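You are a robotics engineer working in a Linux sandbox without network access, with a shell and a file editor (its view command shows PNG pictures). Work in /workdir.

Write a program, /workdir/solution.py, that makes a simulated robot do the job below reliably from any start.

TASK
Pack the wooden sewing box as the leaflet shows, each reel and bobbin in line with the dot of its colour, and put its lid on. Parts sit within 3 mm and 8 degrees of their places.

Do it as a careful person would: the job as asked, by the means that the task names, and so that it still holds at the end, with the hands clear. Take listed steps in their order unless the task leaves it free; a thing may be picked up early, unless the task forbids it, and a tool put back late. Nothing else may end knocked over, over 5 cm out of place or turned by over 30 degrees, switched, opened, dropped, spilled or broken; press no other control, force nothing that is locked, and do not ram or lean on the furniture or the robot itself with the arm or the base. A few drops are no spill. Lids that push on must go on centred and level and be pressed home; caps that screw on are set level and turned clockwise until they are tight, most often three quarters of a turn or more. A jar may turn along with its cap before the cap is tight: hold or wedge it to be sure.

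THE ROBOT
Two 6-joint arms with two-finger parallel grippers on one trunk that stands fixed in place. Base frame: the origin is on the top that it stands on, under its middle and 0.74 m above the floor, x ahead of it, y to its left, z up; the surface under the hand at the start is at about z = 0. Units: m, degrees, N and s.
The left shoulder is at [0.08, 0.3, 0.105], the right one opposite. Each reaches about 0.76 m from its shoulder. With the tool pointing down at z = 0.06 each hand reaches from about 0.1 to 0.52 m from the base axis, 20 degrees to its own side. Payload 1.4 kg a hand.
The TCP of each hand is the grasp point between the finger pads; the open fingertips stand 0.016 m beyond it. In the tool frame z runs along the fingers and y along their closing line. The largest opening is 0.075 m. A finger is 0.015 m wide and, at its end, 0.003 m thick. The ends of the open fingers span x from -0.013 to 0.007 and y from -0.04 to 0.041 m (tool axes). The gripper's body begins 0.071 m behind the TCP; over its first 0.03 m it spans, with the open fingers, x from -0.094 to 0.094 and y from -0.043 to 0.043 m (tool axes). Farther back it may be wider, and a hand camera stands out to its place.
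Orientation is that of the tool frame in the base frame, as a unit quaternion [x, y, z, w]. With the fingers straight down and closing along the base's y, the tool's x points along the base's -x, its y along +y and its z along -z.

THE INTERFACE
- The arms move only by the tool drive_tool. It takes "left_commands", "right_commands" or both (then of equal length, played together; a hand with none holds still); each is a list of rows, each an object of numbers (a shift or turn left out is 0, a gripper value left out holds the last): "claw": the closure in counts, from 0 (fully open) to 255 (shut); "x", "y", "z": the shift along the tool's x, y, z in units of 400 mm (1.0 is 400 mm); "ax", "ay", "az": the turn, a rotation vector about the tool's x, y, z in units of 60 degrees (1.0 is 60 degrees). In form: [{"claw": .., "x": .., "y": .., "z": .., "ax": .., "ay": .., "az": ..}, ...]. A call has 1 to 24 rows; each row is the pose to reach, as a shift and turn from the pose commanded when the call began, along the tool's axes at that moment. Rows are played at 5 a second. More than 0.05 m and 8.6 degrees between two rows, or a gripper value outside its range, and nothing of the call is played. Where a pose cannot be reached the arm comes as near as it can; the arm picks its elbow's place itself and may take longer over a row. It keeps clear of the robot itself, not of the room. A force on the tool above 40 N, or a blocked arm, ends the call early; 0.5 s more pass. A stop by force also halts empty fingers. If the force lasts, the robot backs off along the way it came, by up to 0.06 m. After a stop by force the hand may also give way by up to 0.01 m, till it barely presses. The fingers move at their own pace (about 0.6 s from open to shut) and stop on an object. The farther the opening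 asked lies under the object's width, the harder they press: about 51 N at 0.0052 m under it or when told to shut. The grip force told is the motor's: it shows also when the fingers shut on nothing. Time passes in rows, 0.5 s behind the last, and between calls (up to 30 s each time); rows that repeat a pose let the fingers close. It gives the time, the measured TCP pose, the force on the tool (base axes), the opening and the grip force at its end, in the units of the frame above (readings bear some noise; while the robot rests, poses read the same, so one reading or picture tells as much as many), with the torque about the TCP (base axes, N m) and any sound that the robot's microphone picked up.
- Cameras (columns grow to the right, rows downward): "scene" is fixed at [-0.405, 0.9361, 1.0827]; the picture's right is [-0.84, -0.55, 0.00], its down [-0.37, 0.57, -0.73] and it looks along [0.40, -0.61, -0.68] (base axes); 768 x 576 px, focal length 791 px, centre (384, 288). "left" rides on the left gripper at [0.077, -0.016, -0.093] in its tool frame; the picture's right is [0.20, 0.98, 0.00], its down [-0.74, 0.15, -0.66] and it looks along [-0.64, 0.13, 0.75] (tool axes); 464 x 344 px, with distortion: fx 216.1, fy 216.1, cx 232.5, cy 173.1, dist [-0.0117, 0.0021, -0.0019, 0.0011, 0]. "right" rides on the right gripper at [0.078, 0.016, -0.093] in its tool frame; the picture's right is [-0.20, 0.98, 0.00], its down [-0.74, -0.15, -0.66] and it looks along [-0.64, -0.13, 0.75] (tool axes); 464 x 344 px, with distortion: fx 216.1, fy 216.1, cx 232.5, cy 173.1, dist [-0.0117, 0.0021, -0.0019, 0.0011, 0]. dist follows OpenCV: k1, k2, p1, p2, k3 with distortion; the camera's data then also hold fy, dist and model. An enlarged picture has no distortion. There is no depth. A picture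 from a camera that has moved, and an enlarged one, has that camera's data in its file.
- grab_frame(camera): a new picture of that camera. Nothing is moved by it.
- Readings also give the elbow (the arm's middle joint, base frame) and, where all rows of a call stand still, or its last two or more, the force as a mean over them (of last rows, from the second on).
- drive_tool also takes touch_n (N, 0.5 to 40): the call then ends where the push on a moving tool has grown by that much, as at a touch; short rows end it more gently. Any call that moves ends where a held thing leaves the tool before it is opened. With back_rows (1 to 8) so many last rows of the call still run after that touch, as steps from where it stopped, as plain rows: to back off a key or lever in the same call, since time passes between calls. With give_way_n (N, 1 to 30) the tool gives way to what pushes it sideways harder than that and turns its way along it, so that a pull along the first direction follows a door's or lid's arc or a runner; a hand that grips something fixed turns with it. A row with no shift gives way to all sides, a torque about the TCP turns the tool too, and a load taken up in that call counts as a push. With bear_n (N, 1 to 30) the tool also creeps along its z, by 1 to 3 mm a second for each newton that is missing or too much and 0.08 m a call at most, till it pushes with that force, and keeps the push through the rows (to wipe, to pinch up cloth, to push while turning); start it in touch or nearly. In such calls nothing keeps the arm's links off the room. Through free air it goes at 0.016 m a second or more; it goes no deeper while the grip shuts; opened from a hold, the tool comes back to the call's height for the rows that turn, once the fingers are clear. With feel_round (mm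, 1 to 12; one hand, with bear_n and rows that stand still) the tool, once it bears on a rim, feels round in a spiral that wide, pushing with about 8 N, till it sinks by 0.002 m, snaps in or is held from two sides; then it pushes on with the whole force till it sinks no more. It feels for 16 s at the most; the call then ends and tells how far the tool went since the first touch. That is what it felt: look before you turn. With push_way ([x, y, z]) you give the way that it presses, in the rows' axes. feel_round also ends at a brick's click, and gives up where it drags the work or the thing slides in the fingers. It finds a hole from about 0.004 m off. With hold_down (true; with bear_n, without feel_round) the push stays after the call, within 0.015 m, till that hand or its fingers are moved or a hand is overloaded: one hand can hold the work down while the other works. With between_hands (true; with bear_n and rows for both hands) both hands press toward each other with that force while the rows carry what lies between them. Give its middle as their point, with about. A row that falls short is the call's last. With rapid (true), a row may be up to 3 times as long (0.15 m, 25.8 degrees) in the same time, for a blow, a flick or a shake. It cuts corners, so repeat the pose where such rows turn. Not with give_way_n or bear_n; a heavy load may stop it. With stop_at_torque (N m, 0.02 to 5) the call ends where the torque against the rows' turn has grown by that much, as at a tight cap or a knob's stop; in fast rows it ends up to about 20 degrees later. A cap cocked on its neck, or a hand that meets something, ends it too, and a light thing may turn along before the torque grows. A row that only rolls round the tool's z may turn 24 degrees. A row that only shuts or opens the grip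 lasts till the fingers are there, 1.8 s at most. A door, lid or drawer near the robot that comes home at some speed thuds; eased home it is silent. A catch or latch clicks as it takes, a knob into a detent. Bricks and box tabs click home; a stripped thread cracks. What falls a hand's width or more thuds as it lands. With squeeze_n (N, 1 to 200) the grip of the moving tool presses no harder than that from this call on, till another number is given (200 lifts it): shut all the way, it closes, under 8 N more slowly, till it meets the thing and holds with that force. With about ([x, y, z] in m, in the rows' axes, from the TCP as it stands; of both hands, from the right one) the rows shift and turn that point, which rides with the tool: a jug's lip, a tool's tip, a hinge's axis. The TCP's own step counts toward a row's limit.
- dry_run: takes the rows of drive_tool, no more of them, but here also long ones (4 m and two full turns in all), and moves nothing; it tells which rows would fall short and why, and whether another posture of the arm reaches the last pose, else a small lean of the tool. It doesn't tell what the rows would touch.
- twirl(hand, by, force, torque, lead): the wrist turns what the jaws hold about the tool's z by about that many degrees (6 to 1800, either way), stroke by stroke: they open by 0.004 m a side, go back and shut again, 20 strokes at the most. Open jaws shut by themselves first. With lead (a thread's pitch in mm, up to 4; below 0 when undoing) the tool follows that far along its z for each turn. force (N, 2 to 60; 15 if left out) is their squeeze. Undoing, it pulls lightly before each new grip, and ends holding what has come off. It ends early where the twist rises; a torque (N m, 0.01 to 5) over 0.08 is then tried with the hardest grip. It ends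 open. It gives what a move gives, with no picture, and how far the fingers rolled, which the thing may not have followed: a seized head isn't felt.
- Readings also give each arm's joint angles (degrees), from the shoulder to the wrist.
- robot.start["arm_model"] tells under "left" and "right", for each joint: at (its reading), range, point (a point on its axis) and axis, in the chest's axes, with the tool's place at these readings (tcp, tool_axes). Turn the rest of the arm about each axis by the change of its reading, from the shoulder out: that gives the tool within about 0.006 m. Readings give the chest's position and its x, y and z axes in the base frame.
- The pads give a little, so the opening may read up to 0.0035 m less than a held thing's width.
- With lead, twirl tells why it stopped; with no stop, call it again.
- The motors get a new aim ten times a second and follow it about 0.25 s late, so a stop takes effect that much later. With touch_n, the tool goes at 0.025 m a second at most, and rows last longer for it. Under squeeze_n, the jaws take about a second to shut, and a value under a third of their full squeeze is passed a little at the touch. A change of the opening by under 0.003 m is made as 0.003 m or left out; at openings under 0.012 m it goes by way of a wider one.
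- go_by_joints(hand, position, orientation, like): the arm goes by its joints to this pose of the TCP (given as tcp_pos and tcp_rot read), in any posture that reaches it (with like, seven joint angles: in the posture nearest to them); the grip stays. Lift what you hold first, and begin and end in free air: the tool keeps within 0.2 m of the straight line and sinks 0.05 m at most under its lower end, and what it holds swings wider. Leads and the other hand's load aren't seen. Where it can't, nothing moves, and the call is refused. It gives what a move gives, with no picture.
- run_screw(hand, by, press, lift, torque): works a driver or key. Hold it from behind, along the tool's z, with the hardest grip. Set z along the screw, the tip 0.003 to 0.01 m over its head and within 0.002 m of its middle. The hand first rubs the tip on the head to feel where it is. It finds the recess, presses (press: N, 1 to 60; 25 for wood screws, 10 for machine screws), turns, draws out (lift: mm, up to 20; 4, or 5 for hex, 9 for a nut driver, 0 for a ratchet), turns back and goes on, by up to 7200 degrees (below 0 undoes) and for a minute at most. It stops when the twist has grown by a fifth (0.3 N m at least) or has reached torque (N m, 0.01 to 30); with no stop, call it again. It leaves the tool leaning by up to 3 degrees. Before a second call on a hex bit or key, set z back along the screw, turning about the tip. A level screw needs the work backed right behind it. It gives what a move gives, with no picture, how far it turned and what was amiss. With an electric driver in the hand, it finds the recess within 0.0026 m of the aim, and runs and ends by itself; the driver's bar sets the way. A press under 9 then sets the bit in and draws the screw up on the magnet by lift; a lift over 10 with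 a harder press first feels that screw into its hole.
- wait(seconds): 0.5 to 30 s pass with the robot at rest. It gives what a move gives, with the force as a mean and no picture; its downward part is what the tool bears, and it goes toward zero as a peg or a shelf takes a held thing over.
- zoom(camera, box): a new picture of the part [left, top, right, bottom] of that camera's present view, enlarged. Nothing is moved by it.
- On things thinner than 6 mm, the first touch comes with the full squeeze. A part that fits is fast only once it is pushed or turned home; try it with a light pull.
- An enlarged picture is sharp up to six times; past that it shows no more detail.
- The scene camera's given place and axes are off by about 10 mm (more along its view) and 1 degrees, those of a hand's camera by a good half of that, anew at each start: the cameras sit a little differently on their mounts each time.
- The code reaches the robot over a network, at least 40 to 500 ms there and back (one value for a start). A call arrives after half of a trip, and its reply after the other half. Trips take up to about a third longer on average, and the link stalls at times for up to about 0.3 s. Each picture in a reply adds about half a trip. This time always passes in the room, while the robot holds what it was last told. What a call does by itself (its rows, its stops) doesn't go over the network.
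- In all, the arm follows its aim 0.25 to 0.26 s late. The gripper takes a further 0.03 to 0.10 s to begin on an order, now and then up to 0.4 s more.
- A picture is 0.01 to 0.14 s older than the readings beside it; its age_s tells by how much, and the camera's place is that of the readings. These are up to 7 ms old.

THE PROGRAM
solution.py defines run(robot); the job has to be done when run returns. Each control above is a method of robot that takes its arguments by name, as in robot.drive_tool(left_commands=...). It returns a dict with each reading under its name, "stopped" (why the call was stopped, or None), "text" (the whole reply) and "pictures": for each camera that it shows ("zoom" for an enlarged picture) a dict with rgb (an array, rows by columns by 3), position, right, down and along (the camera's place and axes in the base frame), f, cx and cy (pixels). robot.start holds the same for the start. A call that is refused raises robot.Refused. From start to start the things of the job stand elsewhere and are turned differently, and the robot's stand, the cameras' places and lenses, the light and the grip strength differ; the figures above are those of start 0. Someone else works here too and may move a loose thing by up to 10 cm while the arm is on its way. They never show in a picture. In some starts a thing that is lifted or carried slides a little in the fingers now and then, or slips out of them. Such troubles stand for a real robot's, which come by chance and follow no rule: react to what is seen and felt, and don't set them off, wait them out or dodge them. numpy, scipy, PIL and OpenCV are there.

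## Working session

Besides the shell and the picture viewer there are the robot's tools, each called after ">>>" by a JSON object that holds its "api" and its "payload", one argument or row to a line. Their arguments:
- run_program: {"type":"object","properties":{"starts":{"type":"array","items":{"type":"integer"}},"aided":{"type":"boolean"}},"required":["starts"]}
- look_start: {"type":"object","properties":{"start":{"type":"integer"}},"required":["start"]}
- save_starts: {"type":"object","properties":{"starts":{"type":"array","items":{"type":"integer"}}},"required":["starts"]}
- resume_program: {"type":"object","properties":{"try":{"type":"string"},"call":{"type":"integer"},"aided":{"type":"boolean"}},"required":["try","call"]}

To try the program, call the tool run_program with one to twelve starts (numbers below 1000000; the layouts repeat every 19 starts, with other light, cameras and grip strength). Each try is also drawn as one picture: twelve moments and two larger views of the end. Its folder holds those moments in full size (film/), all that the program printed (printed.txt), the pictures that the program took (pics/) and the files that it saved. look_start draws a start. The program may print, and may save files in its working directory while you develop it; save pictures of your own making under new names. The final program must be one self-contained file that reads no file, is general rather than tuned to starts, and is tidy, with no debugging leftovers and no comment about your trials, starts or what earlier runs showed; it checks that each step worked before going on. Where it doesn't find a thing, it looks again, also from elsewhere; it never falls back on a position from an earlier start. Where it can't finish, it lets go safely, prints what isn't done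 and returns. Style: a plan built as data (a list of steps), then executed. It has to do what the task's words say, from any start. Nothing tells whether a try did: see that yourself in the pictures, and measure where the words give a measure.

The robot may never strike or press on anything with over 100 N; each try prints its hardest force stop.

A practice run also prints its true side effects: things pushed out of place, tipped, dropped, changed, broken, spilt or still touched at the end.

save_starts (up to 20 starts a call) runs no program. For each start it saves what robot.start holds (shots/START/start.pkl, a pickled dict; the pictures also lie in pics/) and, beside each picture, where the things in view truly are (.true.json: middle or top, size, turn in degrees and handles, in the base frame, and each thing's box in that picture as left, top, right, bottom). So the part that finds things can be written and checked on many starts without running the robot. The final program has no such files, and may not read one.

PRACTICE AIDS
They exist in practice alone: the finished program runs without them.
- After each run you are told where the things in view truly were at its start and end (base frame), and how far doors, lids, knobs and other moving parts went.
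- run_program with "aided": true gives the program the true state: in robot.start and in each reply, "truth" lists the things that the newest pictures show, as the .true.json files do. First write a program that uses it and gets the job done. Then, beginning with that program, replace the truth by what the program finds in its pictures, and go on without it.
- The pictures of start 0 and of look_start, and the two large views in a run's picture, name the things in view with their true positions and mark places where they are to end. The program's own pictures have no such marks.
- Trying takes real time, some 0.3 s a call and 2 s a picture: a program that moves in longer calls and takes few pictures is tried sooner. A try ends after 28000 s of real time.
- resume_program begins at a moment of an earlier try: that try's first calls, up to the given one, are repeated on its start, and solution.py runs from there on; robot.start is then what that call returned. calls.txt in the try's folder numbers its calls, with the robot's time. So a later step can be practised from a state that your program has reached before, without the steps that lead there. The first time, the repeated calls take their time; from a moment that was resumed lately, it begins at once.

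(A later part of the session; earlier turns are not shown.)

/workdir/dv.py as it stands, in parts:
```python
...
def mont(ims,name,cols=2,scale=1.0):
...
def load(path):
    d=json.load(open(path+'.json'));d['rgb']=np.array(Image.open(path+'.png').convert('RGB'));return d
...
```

View /workdir/v/a.png

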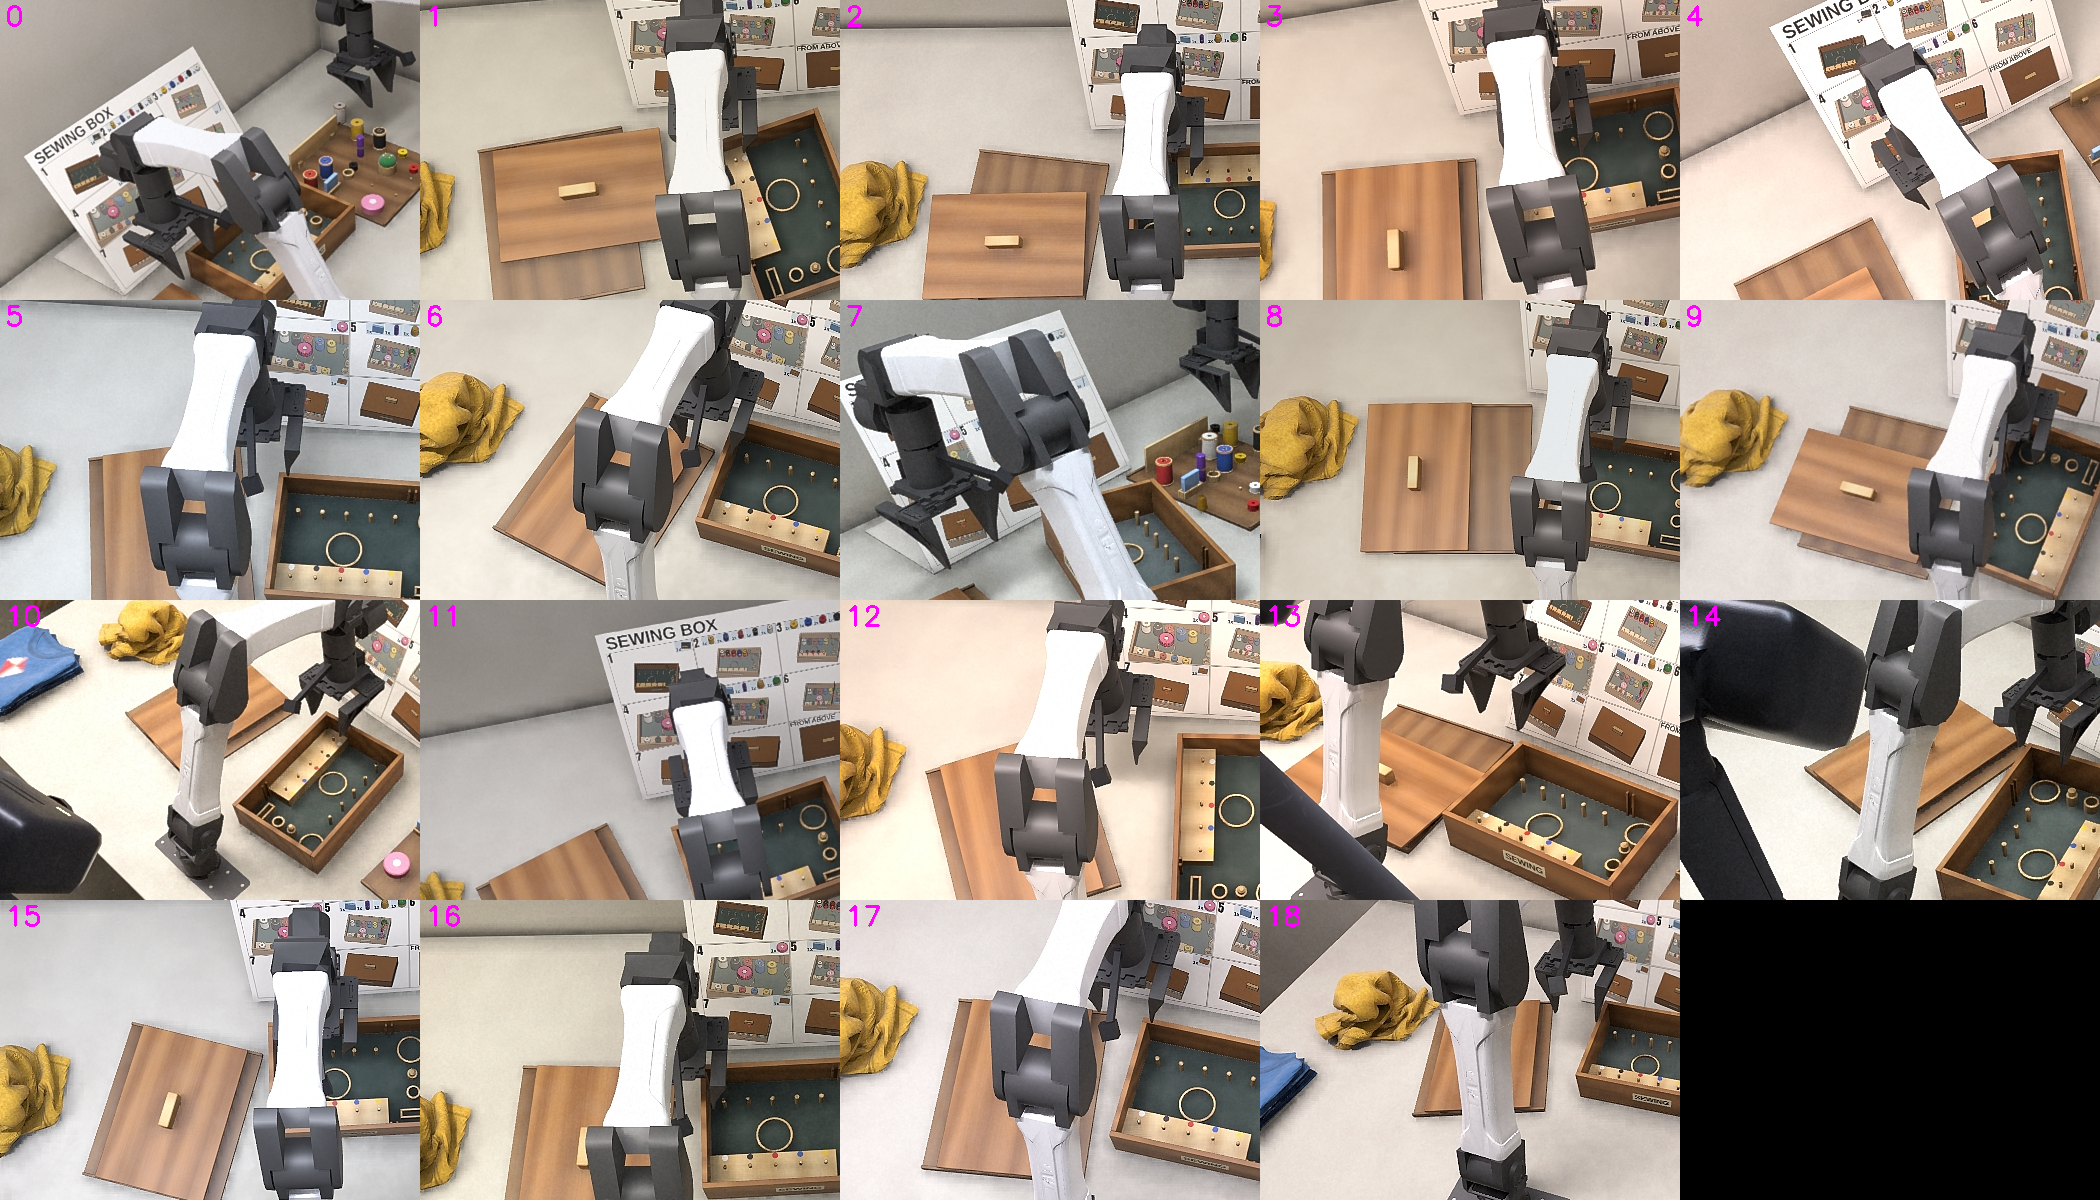

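>>> {"api": "save_starts", "payload": {
  "starts": [1000,1001,1002,1003,1004,1005,1006,1007,1008,1009,1010,1011,1012,1013,1014,1015,1016,1017,1018,1019]
}}

```text
shots/1000: start.pkl, pics/000_scene.true.json, pics/000_right.true.json, pics/000_left.true.json
shots/1001: start.pkl, pics/000_scene.true.json, pics/000_right.true.json, pics/000_left.true.json
shots/1002: start.pkl, pics/000_scene.true.json, pics/000_right.true.json, pics/000_left.true.json
shots/1003: start.pkl, pics/000_scene.true.json, pics/000_right.true.json, pics/000_left.true.json
shots/1004: start.pkl, pics/000_scene.true.json, pics/000_right.true.json, pics/000_left.true.json
shots/1005: start.pkl, pics/000_scene.true.json, pics/000_right.true.json, pics/000_left.true.json
shots/1006: start.pkl, pics/000_scene.true.json, pics/000_right.true.json, pics/000_left.true.json
shots/1007: start.pkl, pics/000_scene.true.json, pics/000_right.true.json, pics/000_left.true.json
shots/1008: start.pkl, pics/000_scene.true.json, pics/000_right.true.json, pics/000_left.true.json
shots/1009: start.pkl, pics/000_scene.true.json, pics/000_right.true.json, pics/000_left.true.json
shots/1010: start.pkl, pics/000_scene.true.json, pics/000_right.true.json, pics/000_left.true.json
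shots/1011: start.pkl, pics/000_scene.true.json, pics/000_right.true.json, pics/000_left.true.json
shots/1012: start.pkl, pics/000_scene.true.json, pics/000_right.true.json, pics/000_left.true.json
shots/1013: start.pkl, pics/000_scene.true.json, pics/000_right.true.json, pics/000_left.true.json
shots/1014: start.pkl, pics/000_scene.true.json, pics/000_right.true.json, pics/000_left.true.json
shots/1015: start.pkl, pics/000_scene.true.json, pics/000_right.true.json, pics/000_left.true.json
shots/1016: start.pkl, pics/000_scene.true.json, pics/000_right.true.json, pics/000_left.true.json
shots/1017: start.pkl, pics/000_scene.true.json, pics/000_right.true.json, pics/000_left.true.json
shots/1018: start.pkl, pics/000_scene.true.json, pics/000_right.true.json, pics/000_left.true.json
shots/1019: start.pkl, pics/000_scene.true.json, pics/000_right.true.json, pics/000_left.true.json
```

>>> {"api": "save_starts", "payload": {
  "starts": [1020,1021,1022,1023,1024,1025,1026,1027,1028,1029,1030,1031,1032,1033,1034,1035,1036,1037,1038,1039]
}}

```text
shots/1020: start.pkl, pics/000_scene.true.json, pics/000_right.true.json, pics/000_left.true.json
shots/1021: start.pkl, pics/000_scene.true.json, pics/000_right.true.json, pics/000_left.true.json
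shots/1022: start.pkl, pics/000_scene.true.json, pics/000_right.true.json, pics/000_left.true.json
shots/1023: start.pkl, pics/000_scene.true.json, pics/000_right.true.json, pics/000_left.true.json
shots/1024: start.pkl, pics/000_scene.true.json, pics/000_right.true.json, pics/000_left.true.json
shots/1025: start.pkl, pics/000_scene.true.json, pics/000_right.true.json, pics/000_left.true.json
shots/1026: start.pkl, pics/000_scene.true.json, pics/000_right.true.json, pics/000_left.true.json
shots/1027: start.pkl, pics/000_scene.true.json, pics/000_right.true.json, pics/000_left.true.json
shots/1028: start.pkl, pics/000_scene.true.json, pics/000_right.true.json, pics/000_left.true.json
shots/1029: start.pkl, pics/000_scene.true.json, pics/000_right.true.json, pics/000_left.true.json
shots/1030: start.pkl, pics/000_scene.true.json, pics/000_right.true.json, pics/000_left.true.json
shots/1031: start.pkl, pics/000_scene.true.json, pics/000_right.true.json, pics/000_left.true.json
shots/1032: start.pkl, pics/000_scene.true.json, pics/000_right.true.json, pics/000_left.true.json
shots/1033: start.pkl, pics/000_scene.true.json, pics/000_right.true.json, pics/000_left.true.json
shots/1034: start.pkl, pics/000_scene.true.json, pics/000_right.true.json, pics/000_left.true.json
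shots/1035: start.pkl, pics/000_scene.true.json, pics/000_right.true.json, pics/000_left.true.json
shots/1036: start.pkl, pics/000_scene.true.json, pics/000_right.true.json, pics/000_left.true.json
shots/1037: start.pkl, pics/000_scene.true.json, pics/000_right.true.json, pics/000_left.true.json
shots/1038: start.pkl, pics/000_scene.true.json, pics/000_right.true.json, pics/000_left.true.json
shots/1039: start.pkl, pics/000_scene.true.json, pics/000_right.true.json, pics/000_left.true.json
```

```bash
cd /workdir && export OMP_NUM_THREADS=1 && python - <<'E'
import cv2,numpy as np,json,glob,os
from dv import mont
S=[*range(19),*range(1000,1040)]
P={}
for s in S:
    j=json.load(open(f'shots/{s}/pics/000_scene.json'));P[s]=j
for r in glob.glob('runs/02[89]*'):
    s=int(r.split('start')[1]);P[s]=json.load(open(r+'/pics/000_scene.json'))
print(P[0].keys())
for s in sorted(P,key=lambda s:P[s]['position'][1]):
    print(s,np.round(P[s]['position'],2),round(P[s]['f']),end=' | ')
ims=[]
for s in sorted(range(1000,1040),key=lambda s:P[s]['position'][1])[:24]:
    im=cv2.resize(cv2.imread(f'/workdir/shots/{s}/pics/000_scene.png')[...,::-1],(344,258))
    cv2.putText(im,str(s),(5,25),0,0.7,(255,0,255),2);ims.append(im)
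mont(ims,'a',6)
E
```

```text
dict_keys(['position', 'right', 'down', 'along', 'f', 'cx', 'cy', 'age_s'])
1024 [-0.31 -0.4   0.78] 728 | 13 [-0.34 -0.38  0.83] 784 | 10 [-0.11 -0.3   0.98] 602 | 1021 [-0.16 -0.3   0.9 ] 791 | 192 [-0.23 -0.3   0.84] 791 | 1008 [-0.23 -0.3   0.92] 791 | 14 [-0.24 -0.28  0.86] 791 | 205 [-0.26 -0.26  0.91] 690 | 1032 [-0.02 -0.07  1.1 ] 735 | 196 [-0.05 -0.07  1.09] 748 | 1001 [-0.02 -0.05  1.12] 725 | 1020 [-0.16 -0.02  1.09] 762 | 1013 [-0.02 -0.    1.11] 748 | 1028 [-0.08  0.01  0.62] 294 | 1007 [-0.1   0.01  0.61] 362 | 1004 [-0.12  0.01  1.13] 791 | 208 [-0.09  0.01  0.61] 314 | 1025 [-0.17  0.02  1.15] 617 | 1030 [-0.09  0.02  0.61] 314 | 6 [-0.11  0.02  1.08] 748 | 1031 [0.   0.02 1.04] 711 | 18 [-0.09  0.02  0.61] 395 | 1039 [-0.17  0.05  1.09] 755 | 17 [-0.07  0.05  1.09] 752 | 1016 [-0.16  0.06  1.42] 791 | 191 [-0.16  0.07  1.47] 791 | 1005 [-0.04  0.08  1.1 ] 756 | 5 [-0.04  0.1   1.04] 718 | 12 [-0.08  0.11  1.12] 769 | 9 [-0.    0.12  1.11] 654 | 1019 [-0.02  0.12  1.14] 776 | 1012 [0.04 0.13 1.06] 731 | 16 [-0.01  0.13  1.17] 791 | 1023 [-0.2   0.14  1.11] 791 | 1010 [-0.18  0.16  1.42] 791 | 1038 [0.02 0.17 1.15] 787 | 8 [0.06 0.17 1.16] 658 | 1035 [-0.    0.18  1.11] 664 | 1000 [0.03 0.18 1.15] 791 | 1009 [-0.06  0.19  1.11] 656 | 15 [0.05 0.2  1.15] 679 | 2 [-0.01  0.21  1.12] 662 | 1014 [-0.15  0.22  1.15] 791 | 1 [0.02 0.22 1.16] 726 | 1033 [-0.13  0.22  1.16] 791 | 3 [0.05 0.23 1.12] 731 | 1003 [0.06 0.25 1.15] 736 | 198 [-0.01  0.26  1.14] 703 | 1015 [-0.13  0.28  1.1 ] 699 | 1036 [-0.14  0.28  1.47] 791 | 11 [-0.1   0.29  1.12] 712 | 1002 [-0.08  0.29  1.06] 732 | 1018 [-0.02  0.29  1.15] 734 | 1017 [-0.16  0.3   1.09] 752 | 1022 [0.02 0.3  1.14] 791 | 1034 [0.03 0.33 1.14] 759 | 1029 [-0.05  0.33  1.08] 791 | 201 [-0.14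  0.34  1.1 ] 727 | 200 [-0.11  0.34  1.1 ] 710 | 1037 [-0.09  0.34  1.12] 690 | 204 [-0.08  0.35  1.05] 726 | 1027 [0.01 0.36 1.14] 788 | 4 [-0.1   0.41  1.12] 726 | 7 [-0.41  0.76  0.69] 791 | 1026 [-0.17  0.89  1.24] 791 | 0 [-0.4   0.94  1.08] 791 | 1011 [-0.2   1.11  0.4 ] 791 | 1006 [-0.49  1.12  0.9 ] 791 | 203 [-0.72  1.13  1.26] 791 | 
```

View /workdir/v/a.png

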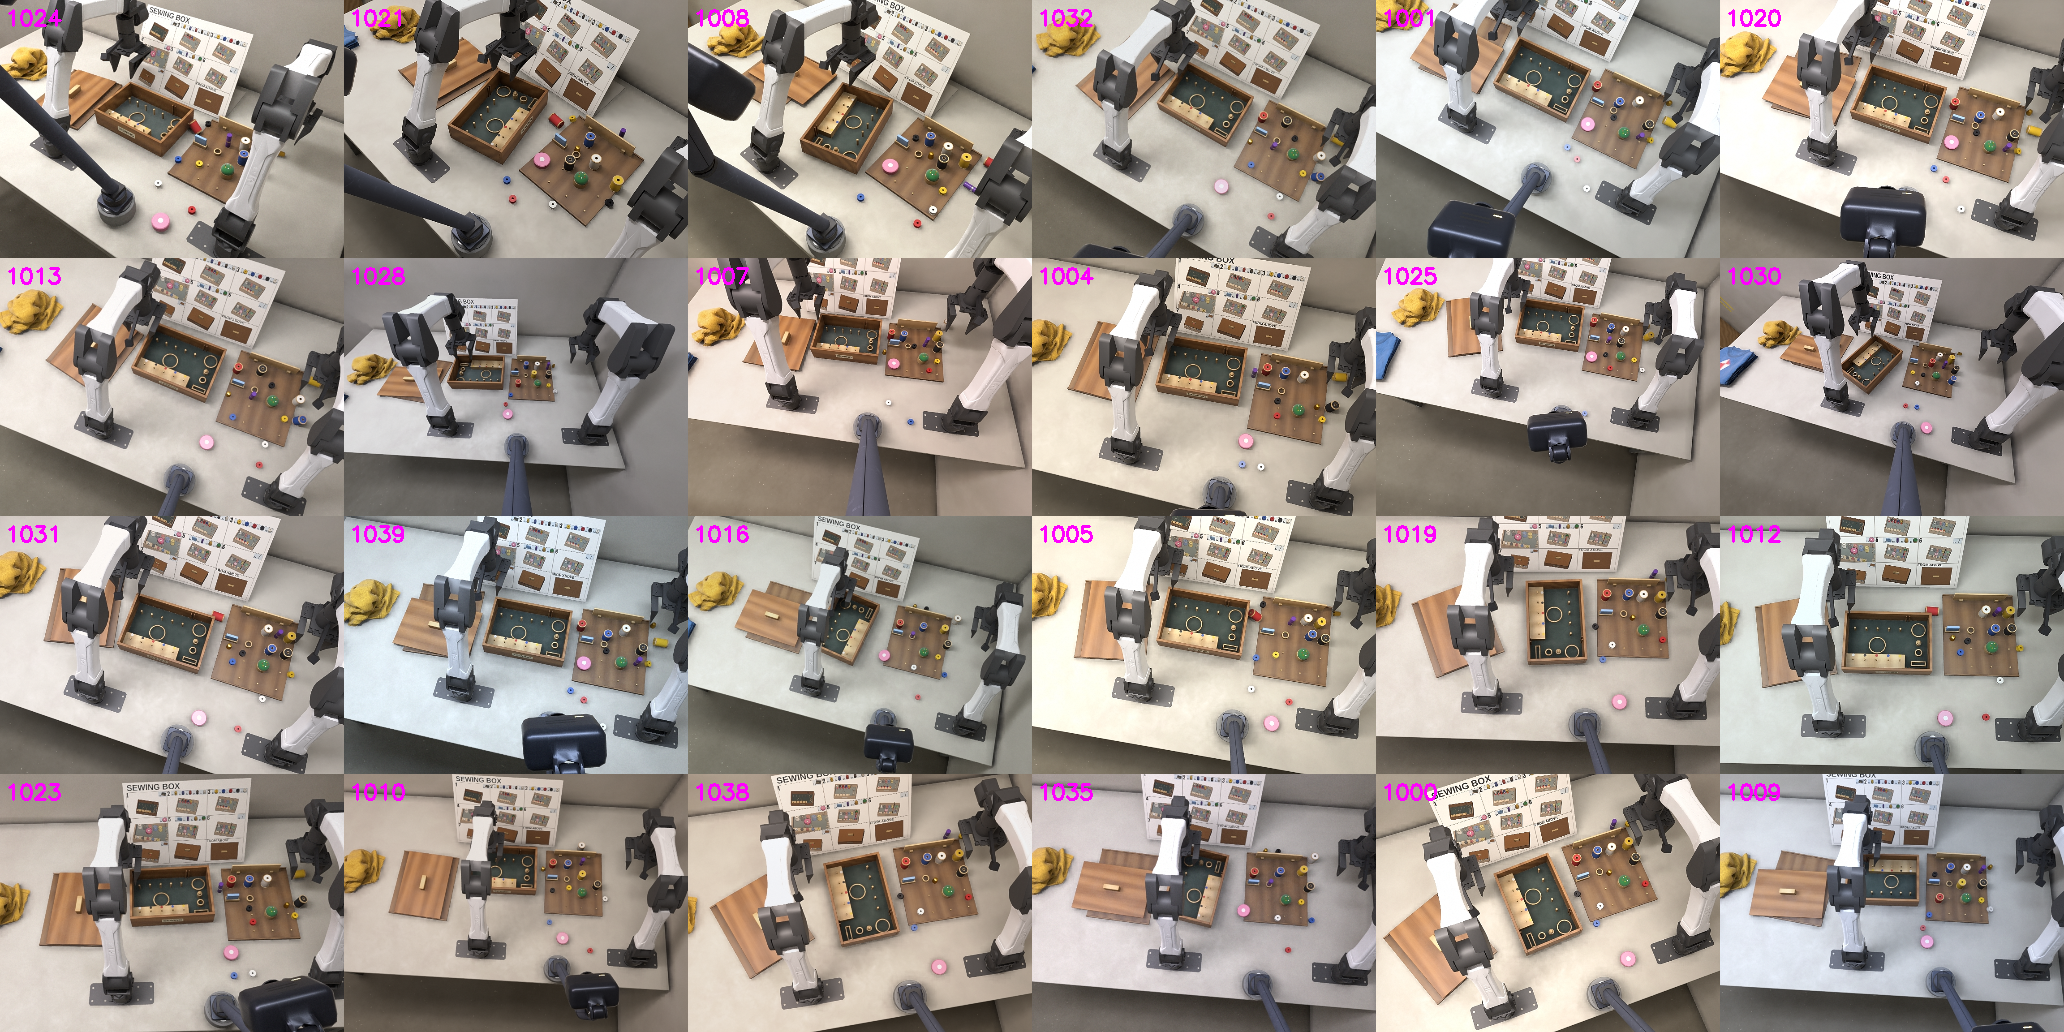

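```bash
cd /workdir && export OMP_NUM_THREADS=1 && python - <<'E'
import cv2,numpy as np,json,glob,os
from dv import mont
ims=[]
for f in ['shots/1011','shots/1006','shots/1026','runs/029_start203']:
    im=cv2.imread(f'/workdir/{f}/pics/000_scene.png')[...,::-1].copy()
    cv2.putText(im,f,(5,25),0,0.7,(255,0,255),2);ims.append(im)
mont(ims,'a',2)
E
```

```text
(no output)
```

View /workdir/v/a.png

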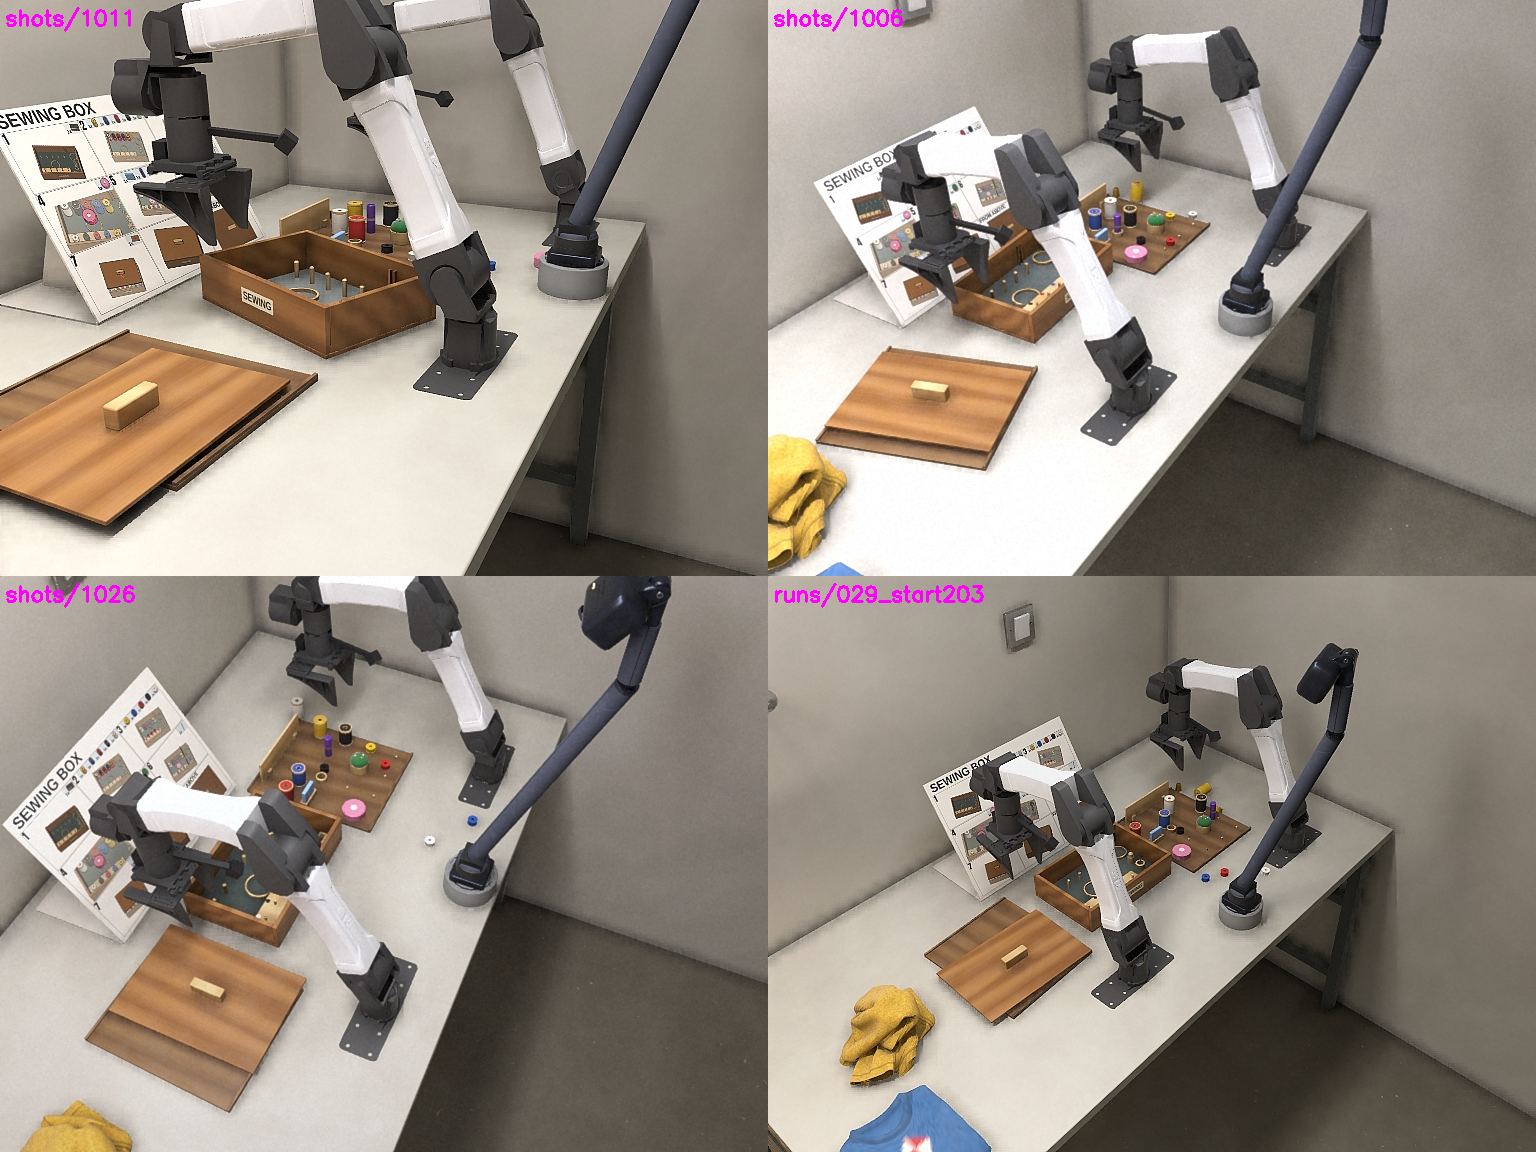

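```bash
cd /workdir && sed -n '1,/^def blobs/p' mod/vision.py; sed -n '175,232p' mod/shapes.py
```

```text
from shapes import *

# ---------------------------------------------------------------- pictures

# What a paint may look like in any light: ramps of hue (degrees), saturation and brightness (1 is a well lit table).
ANY = (-1, -1, 9, 9)
LOOKS = dict(red=((340, 350, 369, 377), (0.12, 0.3, 9, 9), ANY), pink=((275, 300, 348, 358), (0.06, 0.16, 0.52, 0.62), (0.2, 0.3, 9, 9)),
             yellow=((37, 42, 64, 75), (0.3, 0.55, 9, 9), ANY), brass=((24, 31, 50, 58), (0.56, 0.72, 9, 9), (0.1, 0.2, 9, 9)),
             gold=((30, 37, 58, 66), (0.25, 0.5, 9, 9), ANY), blue=((210, 219, 235, 247), (0.13, 0.4, 9, 9), (0.08, 0.15, 9, 9)),
             chalk=((185, 203, 224, 234), (0.1, 0.2, 0.42, 0.55), (0.3, 0.4, 9, 9)), green=((100, 120, 150, 163), (0.15, 0.33, 9, 9), ANY),
             purple=((245, 257, 290, 305), (0.2, 0.38, 9, 9), ANY), beech=((20, 28, 44, 54), (0.12, 0.25, 0.62, 0.74), (0.15, 0.3, 9, 9)),
             black=(None, (-1, -1, 0.2, 0.4), (-1, -1, 0.36, 0.52)), white=(None, (-1, -1, 0.16, 0.28), (0.25, 0.4, 9, 9)),
             bore=(None, ANY, (-1, -1, 0.48, 0.72)), lid=((8, 17, 42, 50), (0.12, 0.25, 9, 9), ANY))

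ALIKE = dict(white=('table', 'paper', 'foot'), black=('grip', 'felt', 'plate'))


def ramp(x, limits):
    a, b, c, d = limits
    return np.clip(np.minimum((x - a) / (b - a + 1e-6), (d - x) / (d - c + 1e-6)), 0, 1)


def camera_pose(picture):
    return pose(Rotation.from_matrix(np.c_[picture['right'], picture['down'], picture['along']]), picture['position'])


def white_balance(rgb):
    """Channel gains that make the light, nearly grey parts of a picture grey."""
    pixels, gain = rgb[::4, ::4].reshape(-1, 3).astype(float), np.ones(3)
    pixels = pixels[(pixels.max(1) < 250) & (pixels.min(1) > 90)]
    for limit in (0.25, 0.12, 0.08):
        grey = pixels[np.ptp(pixels * gain, axis=1) < limit * (pixels * gain).max(1)]
        if len(grey) > 50:
            gain = np.median(grey, 0).mean() / np.median(grey, 0)
    return gain


def sample(image, uv):
    flat = np.asarray(uv, np.float32).reshape(-1, 2)
    grid = np.vstack([flat, np.zeros((256 - len(flat) % 256, 2), np.float32)]).reshape(-1, 256, 2)
    out = cv2.remap(image, grid, None, cv2.INTER_LINEAR, borderMode=cv2.BORDER_REPLICATE)
    return out.reshape(-1, *image.shape[2:])[:len(flat)].reshape(*np.shape(uv)[:-1], *image.shape[2:])


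class View:
    """A pinhole picture; T is the camera's pose (x right, y down, z along)."""

    def __init__(self, name, picture, gain):
        self.name = name
        rgb, self.f, self.c = picture['rgb'], picture['f'], np.array([picture['cx'], picture['cy']]) - 0.5
        if 'dist' in picture:
            rgb = cv2.undistort(rgb, np.array([[self.f, 0, self.c[0]], [0, picture['fy'], self.c[1]], [0, 0, 1]]), np.array(picture['dist']))
        self.rgb = cv2.GaussianBlur(np.minimum(rgb * gain, 255 * gain.min()).astype(np.float32), (0, 0), 0.6)
        self.T, self.size = camera_pose(picture), np.array(rgb.shape[1::-1])
        self.hidden, self.maps = np.zeros(rgb.shape[:2], np.uint8), {}

    @property
    def eye(self):
        return self.T[:3, 3]

    def hsv(self):
        bright = max(np.percentile(self.rgb[::6, ::6].max(2), 90), 150)
        return cv2.split(cv2.cvtColor(self.rgb / np.float32(bright), cv2.COLOR_RGB2HSV))

    def likeness(self, paint):
        """How much each pixel looks like a paint, from 0 to 1."""
        if paint not in self.maps:
            (hue, saturation, value), (hues, saturations, values) = self.hsv, LOOKS[paint]
            self.maps[paint] = ramp(saturation, saturations) * ramp(value, values)
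            if hues:
                self.maps[paint] *= ramp(np.where(hue < hues[0], hue + 360, hue), hues)
        return self.maps[paint]

    def project(self, points):
        Q = (points - self.eye) @ self.T[:3, :3]
        return Q[..., :2] / np.maximum(Q[..., 2:], MM) * self.f + self.c

    def rays(self, uv):
        return unit(np.concatenate([(uv - self.c) / self.f, np.ones((*uv.shape[:-1], 1))], -1)) @ self.T[:3, :3].T

    def pixels_per_metre(self, point):
        return self.f / max((point - self.eye) @ self.T[:3, Z], 0.02)

    def shows(self, uv, rim=3):
        u = np.clip(np.round(uv), 0, self.size - 1).astype(int)
        return ((uv > rim) & (uv < self.size - 1 - rim)).all(-1) & (self.hidden[u[..., 1], u[..., 0]] == 0)

    def hide(self, balls):
        for ball in balls[(balls[:, :3] - self.eye) @ self.T[:3, Z] > balls[:, 3]]:
            centre = np.clip(self.project(ball[:3]), -2e4, 2e4).astype(int).tolist()
            cv2.circle(self.hidden, centre, int(ball[3] * self.pixels_per_metre(ball[:3])), 1, -1)

    def covered(self, bodies, grow):
        """The pixels that some bodies cover, grown by so many pixels."""
        mask, k = np.zeros_like(self.hidden), np.ones((2 * int(abs(grow)) + 1,) * 2)
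        for hull in (apply(body.T, hull) for body in bodies for hull in body.shape.hulls):
            cv2.fillConvexPoly(mask, cv2.convexHull(np.clip(self.project(hull), -2e4, 2e4).astype(np.int32)), 1)
        return (cv2.dilate if grow > 0 else cv2.erode)(mask, k) > 0

    def rectified(self, image, area, height, step):
        """An image as seen from above, for things at one height; rows run along x, columns along y."""
        x, y = np.meshgrid(np.arange(*area[0], step), np.arange(*area[1], step), indexing='ij')
        points = np.dstack([x, y, np.full(x.shape, height)])
        uv = self.project(points)
        return sample(image, uv), self.shows(uv), points


class Edges:
    """The edges of some bodies that a view should show, with the step in colour across them."""

    def __init__(self, view, bodies, others, most=1400):
        points, ways = zip(*(body.shape.edges(apply(inv(body.T), view.eye)) for body in bodies))
        P = np.vstack([apply(body.T, p) for body, p in zip(bodies, points)])
        ways = np.vstack([w @ body.T[:3, :3].T for body, w in zip(bodies, ways)])
        uv, far = view.project(P), length(P - view.eye)
        ways = view.project(P + 1e-4 * ways) - uv
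        index = np.flatnonzero(view.shows(uv) & (length(ways) * far > 2e-5 * view.f))
        if len(index) > most:
            index = index[np.linspace(0, len(index) - 1, most).astype(int)]
        normal, far = unit(ways[index]) @ [[0, 1], [-1, 0]], far[index]
        probes = uv[index] + np.array([-1.5, -0.15, 0.15, 1.5])[:, None, None] * normal
        depth, who, paint, colour = (a.reshape(4, -1, *a.shape[1:]) for a in cast(view.eye, view.rays(probes).reshape(-1, 3), [*bodies, *others]))
        change = length(np.diff(colour, axis=0))
        good = (change[1] > 30) & (change[0] + change[2] < 0.3 * change[1]) & (np.abs(depth[1:3].min(0) - far) < 1.5 * MM + 3 * far / view.f)
        self.index, self.P, self.normal, self.step = index[good], P[index[good]], normal[good], (colour[3] - colour[0])[good]
        self.crease = (paint[0] == paint[3])[good]

    def response(self, view, P, reach):
        """How well each place along each edge's normal, half a pixel apart, shows the expected step; shadows may turn a crease round."""
        uv = view.project(P)[:, None] + np.arange(-2 * reach - 2, 2 * reach + 3)[:, None] / 2 * self.normal[:, None]
        along = (self.normal @ [[0, 1], [-1, 0]])[:, None]
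        profile = sum(sample(view.rgb, uv + k * along) for k in (-1, 0, 1)) / 3
        change = profile[:, 4:] - profile[:, :-4]
        size, agree = length(change), dot(change, unit(self.step)[:, None])
        agree = np.maximum(agree, -0.9 * agree * self.crease[:, None])
        return np.maximum(agree ** 2 / (size + 1e-6), 0.45 * size) * view.shows(uv[:, 2:-2], 1)

    def offsets(self, view, P, reach):
        """The offset along each normal of the best edge nearby, and a weight for it."""
        R = self.response(view, P, reach + 1)
        s, each = np.arange(R.shape[1]) / 2 - reach - 1, np.arange(len(R))
        peak = np.pad((R[:, 1:-1] >= R[:, :-2]) & (R[:, 1:-1] > R[:, 2:]), ((0, 0), (1, 1)))
        k = np.clip((peak * R * np.exp(-0.5 * (s / reach) ** 2)).argmax(1), 1, len(s) - 2)
        a, b, c = (R[each, k + i] for i in (-1, 0, 1))
        return s[k] + np.clip(0.25 * (a - c) / (a - 2 * b + c - 1e-6), -0.25, 0.25), peak[each, k] * np.clip((b - 5) / 35, 0, 1)

    def jacobian(self, view, P, pivot):
        """Pixels along each normal for a shift and a turn about pivot."""
        Q = (P - view.eye) @ view.T[:3, :3]
        g = np.c_[self.normal, -(self.normal * Q[:, :2]).sum(1) / Q[:, Z]] * (view.f / Q[:, 2:]) @ view.T[:3, :3].T
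        return np.c_[g, np.cross(P - pivot, g)]


def best_twist(score, cov, steps, first, later):
    """A random search for the twist with the best score(twists, stage) under a Gaussian prior; steps are the covariances of its stages."""
    rng, prior, best = np.random.default_rng(0), inv(cov + 1e-14 * np.eye(6)), np.zeros((1, 6))
    for stage, step in enumerate([1.2 * cov, *steps]):
        n = later if stage else first
        tried = np.vstack([best, best[rng.integers(len(best), size=n)] + rng.standard_normal((n, 6)) @ np.linalg.cholesky(step + 1e-14 * np.eye(6)).T])
        merit = score(tried, stage) - 0.005 * dot(tried @ prior, tried)
        best = tried[np.argsort(-merit)[:max(3, int(later / 10 * 0.02 ** (stage / len(steps))))]]
    return best[0]


class Fit:
    """Moves bodies, all as one, onto their edges in a view, under a Gaussian prior cov on a twist about pivot.
    info and pull are what the picture tells of that twist; score is the share of the edges that it shows."""

    def __init__(self, view, bodies, others, pivot, cov):
        d, prior = np.zeros(6), np.linalg.inv(cov + 1e-14 * np.eye(6))
        self.motion, self.cov, self.score, self.count, edges, rest = np.eye(4), cov, 0.0, 0, None, None
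        for reaches in ((), (3, 2), (2, 1.5)):
            M = twist(d, pivot)
            if not reaches or length(view.project(apply(M, rest)) - view.project(edges.P)).max() > 2.5:
                edges = Edges(view, [Body(b.shape, M @ b.T) for b in bodies], others)
                rest = apply(inv(M), edges.P)
            if len(rest) < 12:
                return
            if not reaches:
                d = self.search(view, edges, pivot, cov)
            for reach in reaches:
                P = apply(twist(d, pivot), rest)
                miss, weight = edges.offsets(view, P, int(np.ceil(reach)))
                J, step = edges.jacobian(view, P, pivot + d[:3]), np.zeros(6)
                for _ in range(4):
                    w = weight / (1 + ((miss - J @ step) / (0.3 * reach)) ** 2) ** 2 / 0.6 ** 2
                    self.info = J.T @ (J * w[:, None])
                    step = np.linalg.solve(self.info + prior, J.T @ (w * miss) - prior @ d)
                d = untwist(twist(step, pivot + d[:3]) @ twist(d, pivot), pivot)
        self.motion, self.cov, self.pull = twist(d, pivot), np.linalg.inv(self.info + prior), (self.info + prior) @ d
        self.score, self.count = float(np.mean((weight > 0.1) & (np.abs(miss - J @ step) < 1))), len(miss)

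    @staticmethod
    def search(view, edges, pivot, cov):
        pick = np.unique(np.linspace(0, len(edges.P) - 1, 350).astype(int))
        J = edges.jacobian(view, edges.P, pivot)[pick]
        wide = np.sqrt(np.percentile(dot(J @ cov, J), 90))
        reach = int(np.clip(3 * wide, 4, 70))
        R = edges.response(view, edges.P, reach)[pick]
        R = R * (R >= cv2.dilate(R, np.ones((1, 3))))
        R = (R ** 2 / (R ** 2 + (10 + 0.05 * length(edges.step[pick])[:, None]) ** 2)).astype(np.float32)
        blurs = np.geomspace(np.clip(wide / 2.5, 1, 8), 0.8, int(np.clip(3 + wide, 4, 10)))

        def score(twists, stage):
            table = np.max([np.exp(-0.5 * r * r) * cv2.dilate(R, np.ones((1, 2 * int(2 * (r + 0.25) * blurs[stage]) + 1))) for r in np.arange(0, 2.4, 0.4)], 0)
            table = np.pad(table, ((0, 0), (1, 1)))
            k = np.clip(twists.astype(np.float32) @ (2 * J.T).astype(np.float32) + (2 * reach + 1.5), 0, 4 * reach + 2).astype(np.int32)
            return table.ravel()[k + np.arange(len(J)) * table.shape[1]].mean(1)

        steps = [inv(3 * inv(cov + 1e-14 * np.eye(6)) + J.T @ J / len(J) / (0.7 * blur) ** 2) for blur in blurs[1:]]
        return best_twist(score, cov, steps, int(np.clip(300 * wide, 400, 4000)), int(np.clip(100 * wide, 150, 700)))


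class Patch:
    """Points on a body, with the paints that they should show, and points round it that should not show its colour.
    seen is the share of the body that nothing hides."""

    def __init__(self, view, body, others, colour):
        n, reach = 27, 1.3 * body.shape.radius * view.pixels_per_metre(body.centre)
        uv = view.project(body.centre) + np.dstack(np.meshgrid(*[np.linspace(-reach, reach, n)] * 2)).reshape(-1, 2)
        rays, far = view.rays(uv), length(body.centre - view.eye)
        depth, who, paint, _ = cast(view.eye, rays, [body])
        behind, _, backdrop, _ = cast(view.eye, rays, others)
        on, shown = who == 0, view.shows(uv, 1)
        near = cv2.dilate(on.reshape(n, n).astype(np.uint8), cv2.getStructuringElement(cv2.MORPH_ELLIPSE, (5, 5))).ravel() > 0
        inside = on & shown & (depth < behind + 4 * MM)
        alike = np.isin(backdrop, [PAINTS.index(p) for p in (colour, *ALIKE.get(colour, ()))])
        around = near & ~on & shown & (behind > far - body.shape.radius) & ~alike
        self.view, self.body, self.seen = view, body, inside.sum() / max(on.sum(), 1)
        points, telling = view.eye + rays * np.where(on, depth, far)[:, None], np.where(alike & (paint == PAINTS.index(colour)), 0.03, 1.0)
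        groups = [(PAINTS[p], inside & (paint == p)) for p in np.unique(paint[inside]) if PAINTS[p] in LOOKS]
        weights = np.array([np.sqrt(telling[group].sum()) * (1.6 if name == 'bore' else 1) for name, group in groups])
        self.groups = [(name, points[group], w / max(weights.sum(), 6)) for (name, group), w in zip(groups, weights)]
        if around.any():
            self.groups.append((colour, points[around], -0.8 * around.sum() / (near & ~on).sum()))

    def score(self, twists, stage=None):
        M, total = twist(twists, self.body.centre), np.zeros(len(twists))
        for paint, P, weight in self.groups:
            total += weight * sample(self.view.likeness(paint), self.view.project(apply(M, P[::1 + len(P) // 60]))).mean(1)
        return total

    def search(self, cov, stages=4):
        d = best_twist(self.score, cov, [cov * 0.16 * 0.38 ** k for k in range(stages - 1)], 60 * stages, 25 * stages)
        return twist(d, self.body.centre) @ self.body.T, self.score(d[None])[0]


class Sighting:
    """Where a view shows a body near a guessed pose: by its edges and, if they are in doubt, by its colours first."""

    def __init__(self, view, body, others, colour, cov):
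        self.quality, T = -1.0, body.T
        for attempt in range(3):
            start = Body(body.shape, Patch(view, body, others, colour).search(cov)[0] if attempt == 1 else T)
            fit = Fit(view, [start], others, start.centre, cov * (1, 0.5, 0.25)[attempt])
            found = Body(body.shape, fit.motion @ start.T)
            patch = Patch(view, found, others, colour)
            match = patch.score(np.zeros((1, 6)))[0]
            quality = (match + fit.score) / 2 * min(1, 0.4 + 1.2 * patch.seen)
            if attempt == 0 or fit.score + 0.3 * match > self.score + 0.3 * self.match + 0.02:
                self.T = T = found.T
                self.cov, self.score, self.match, self.seen, self.quality = fit.cov, fit.score, match, patch.seen, quality
            if self.score > 0.8:
                break


def blobs(view, colour, radius, height, area, known, wooden, most):
        rounds += [(x, 50, FLOOR, 33, 3.3, 3.3, 0, 'beech'), (x, 50, 33, 34.7, 3.3, 1.9, 0, 'beech'),
                   (x, -56, SHELF, 40.3, 2.55, 2.55, 0, 'beech'), (x, -56, 40.3, 41.3, 2.55, 1.3, 0, 'beech')]
    return Shape(blocks, rounds + [(x, DOT_ROW, SHELF, SHELF + 0.2, 4.4, 4.4, 0, dot) for x, dot in zip(COLUMNS, dots)])


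TRAY = [(-139.9, 139.9, -119.8, 119.8, 0, 6, 'board'), *((135.4 * s, 139.9 * s, -119.8, 119.8, 6, 9.6, 'board') for s in (-1, 1))]
LID_BOARD = Shape(TRAY)
BOARD = Shape([*TRAY, *frame(9.9, 93.1, 6, 19.7, (4.7, 20.8), (8, 23.9), 'beech'),
               *((122 + 3.2 * s, 122 + 9 * s, 54.2 * t, 65.8 * t, 6, 19.5, 'beech') for s, t in QUARTERS)],
              [(9.9, 31.1, 6, 18, 11.9, 11.9, 8.8, 'beech'),
               *((x, y, 6, 11.5, 2.1, 2.1, 0, 'beech') for x, y in ((-110, 31), (-110, -31), (-110, -93), (-50, 31), (-50, -93)))])
LEAFLET = Shape([*((*strip, -210, 210, -2, 0, 'paper') for strip in itertools.pairwise([*range(0, 81, 9), *range(81, 298, 27)])),
                 (14, 81, -186, -86, 0, 0.2, 'ink')], pitch=4)
TABLE = Body(Shape([(-55, 800, -900, 1200, -30, 0, 'table')], pitch=100), np.eye(4))
STAND = Body(Shape([(24.6, 94.8, 200.7 * s, 400 * s, 0, 2, 'plate') for s in (-1, 1)], [(0, 0, 0, 44, 50, 50, 0, 'foot')]), np.eye(4))
POSTS = Body(Shape(rounds=[(0, 0, 44, 68, 43, 43, 0, 'grip'), (0, 0, 68, 108, 34, 30, 0, 'grip'), (-10, 0, 108, 175, 26, 26, 0, 'grip'),
                           *((60, 300 * s, 2, 140, 42, 42, 0, 'grip') for s in (-1, 1))]), np.eye(4))

# A finger's sections along the tool's z: z, back, front, thickness (mm).
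FINGER = np.array([(16, -4.8, 4.7, 1.1), (13.4, -8.1, 7, 1.9), (-6.7, -23.9, 6.8, 5.4), (-20, -32.3, 8.2, 7.8),
                   (-42, -47, 9.1, 16.1), (-53, -60, 10, 22.5), (-61, -88, 11, 27.5), (-72, -88, 11, 27.5)])
PALM = Shape([(-94, 8, -43, 43, -95, -70, 'grip')], pitch=20)


@functools.cache
def finger_shape(side):
    """A finger; its edges are only true to life away from its root."""
    rings = [[(back, 0, z), (front, 0, z), (front, side * thick, z), (back + 0.3 * thick, 0.7 * side * thick, z)]
             for z, back, front, thick in FINGER]
    shape = Shape(wedges=[(a, b, 'grip') for a, b in zip(rings, rings[1:])], pitch=1.0)
    true = shape.points[:, Z] > -41 * MM
    shape.points, shape.ways = shape.points[true], shape.ways[true]
    return shape


def fingers(tool, opening):
    return [Body(finger_shape(side), tool @ shift(y=side * opening / 2)) for side in (-1, 1)]


def reel_shape(thread):
    return lathe((0, 1, 14.4, 15, 3.9, 'beech'), (1, 3, 15, 15, 3.9, 'beech'), (3, 41, 14.25, 14.25, 3.9, thread), (41, 43, 15, 15, 3.9, 'beech'),
                 (43, 44, 15, 14.4, 3.9, 'beech'), (44, 44.1, 12.5, 12.5, 4.5, thread), (-0.1, 0, 12.5, 12.5, 4.5, thread))


def bobbin_shape(thread):
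    return lathe((0, 0.8, 10.27, 10.27, 3.1, thread), (0.8, 10.8, 9.5, 9.5, 3.1, thread), (10.8, 11.6, 10.27, 10.27, 3.1, thread))


DOME = [(25.7 + 14.9 * np.sin(a), 19.5 * np.cos(a)) for a in np.linspace(-16.4, 88, 10) * DEG]
CUSHION = lathe((0, 21.5, 20.25, 20.25, 0, 'beech'), *((z0, z1, r0, r1, 0, 'green') for (z0, r0), (z1, r1) in zip(DOME, DOME[1:])))
TAPE = lathe((0, 2, 22, 24, 0, 'pink'), (2, 16, 24, 24, 0, 'pink'), (16, 18, 24, 22, 0, 'pink'), (18, 18.1, 7, 7, 0, 'white'))
TUBE = lathe((0, 1, 7, 7.9, 0, 'purple'), (1, 24, 7.9, 7.9, 0, 'purple'), (24, 28, 7.9, 7.9, 0, 'steel'), (28, 51, 7.9, 7.9, 0, 'purple'),
             (51, 52, 7.9, 7, 0, 'purple'))
THIMBLE = lathe((0, 2, 9.1, 9.1, 7.5, 'brass'), (2, 4, 9.1, 8.5, 7.3, 'brass'), (4, 18, 8.5, 7.6, 6.5, 'brass'), (18, 21.1, 7.6, 6, 0, 'brass'),
                (21.1, 22, 6, 0.1, 0, 'gold'))
CHALK = Shape([(-19.6, 19.6, -3.9, 3.9, 0, 39.8, 'chalk')], pitch=1.0)
DIVIDER = Shape([(-86.4, 86.4, -2.4, 2.4, 0, 50, 'beech')], pitch=1.5)
LID = Shape([(-129, 129, -86, 86, 0, 6, 'beech'), (-138, 138, -95, 95, 6, 12, 'lid'), (-29.6, 29.6, -8.6, 8.6, 12, 36.1, 'beech')])
```

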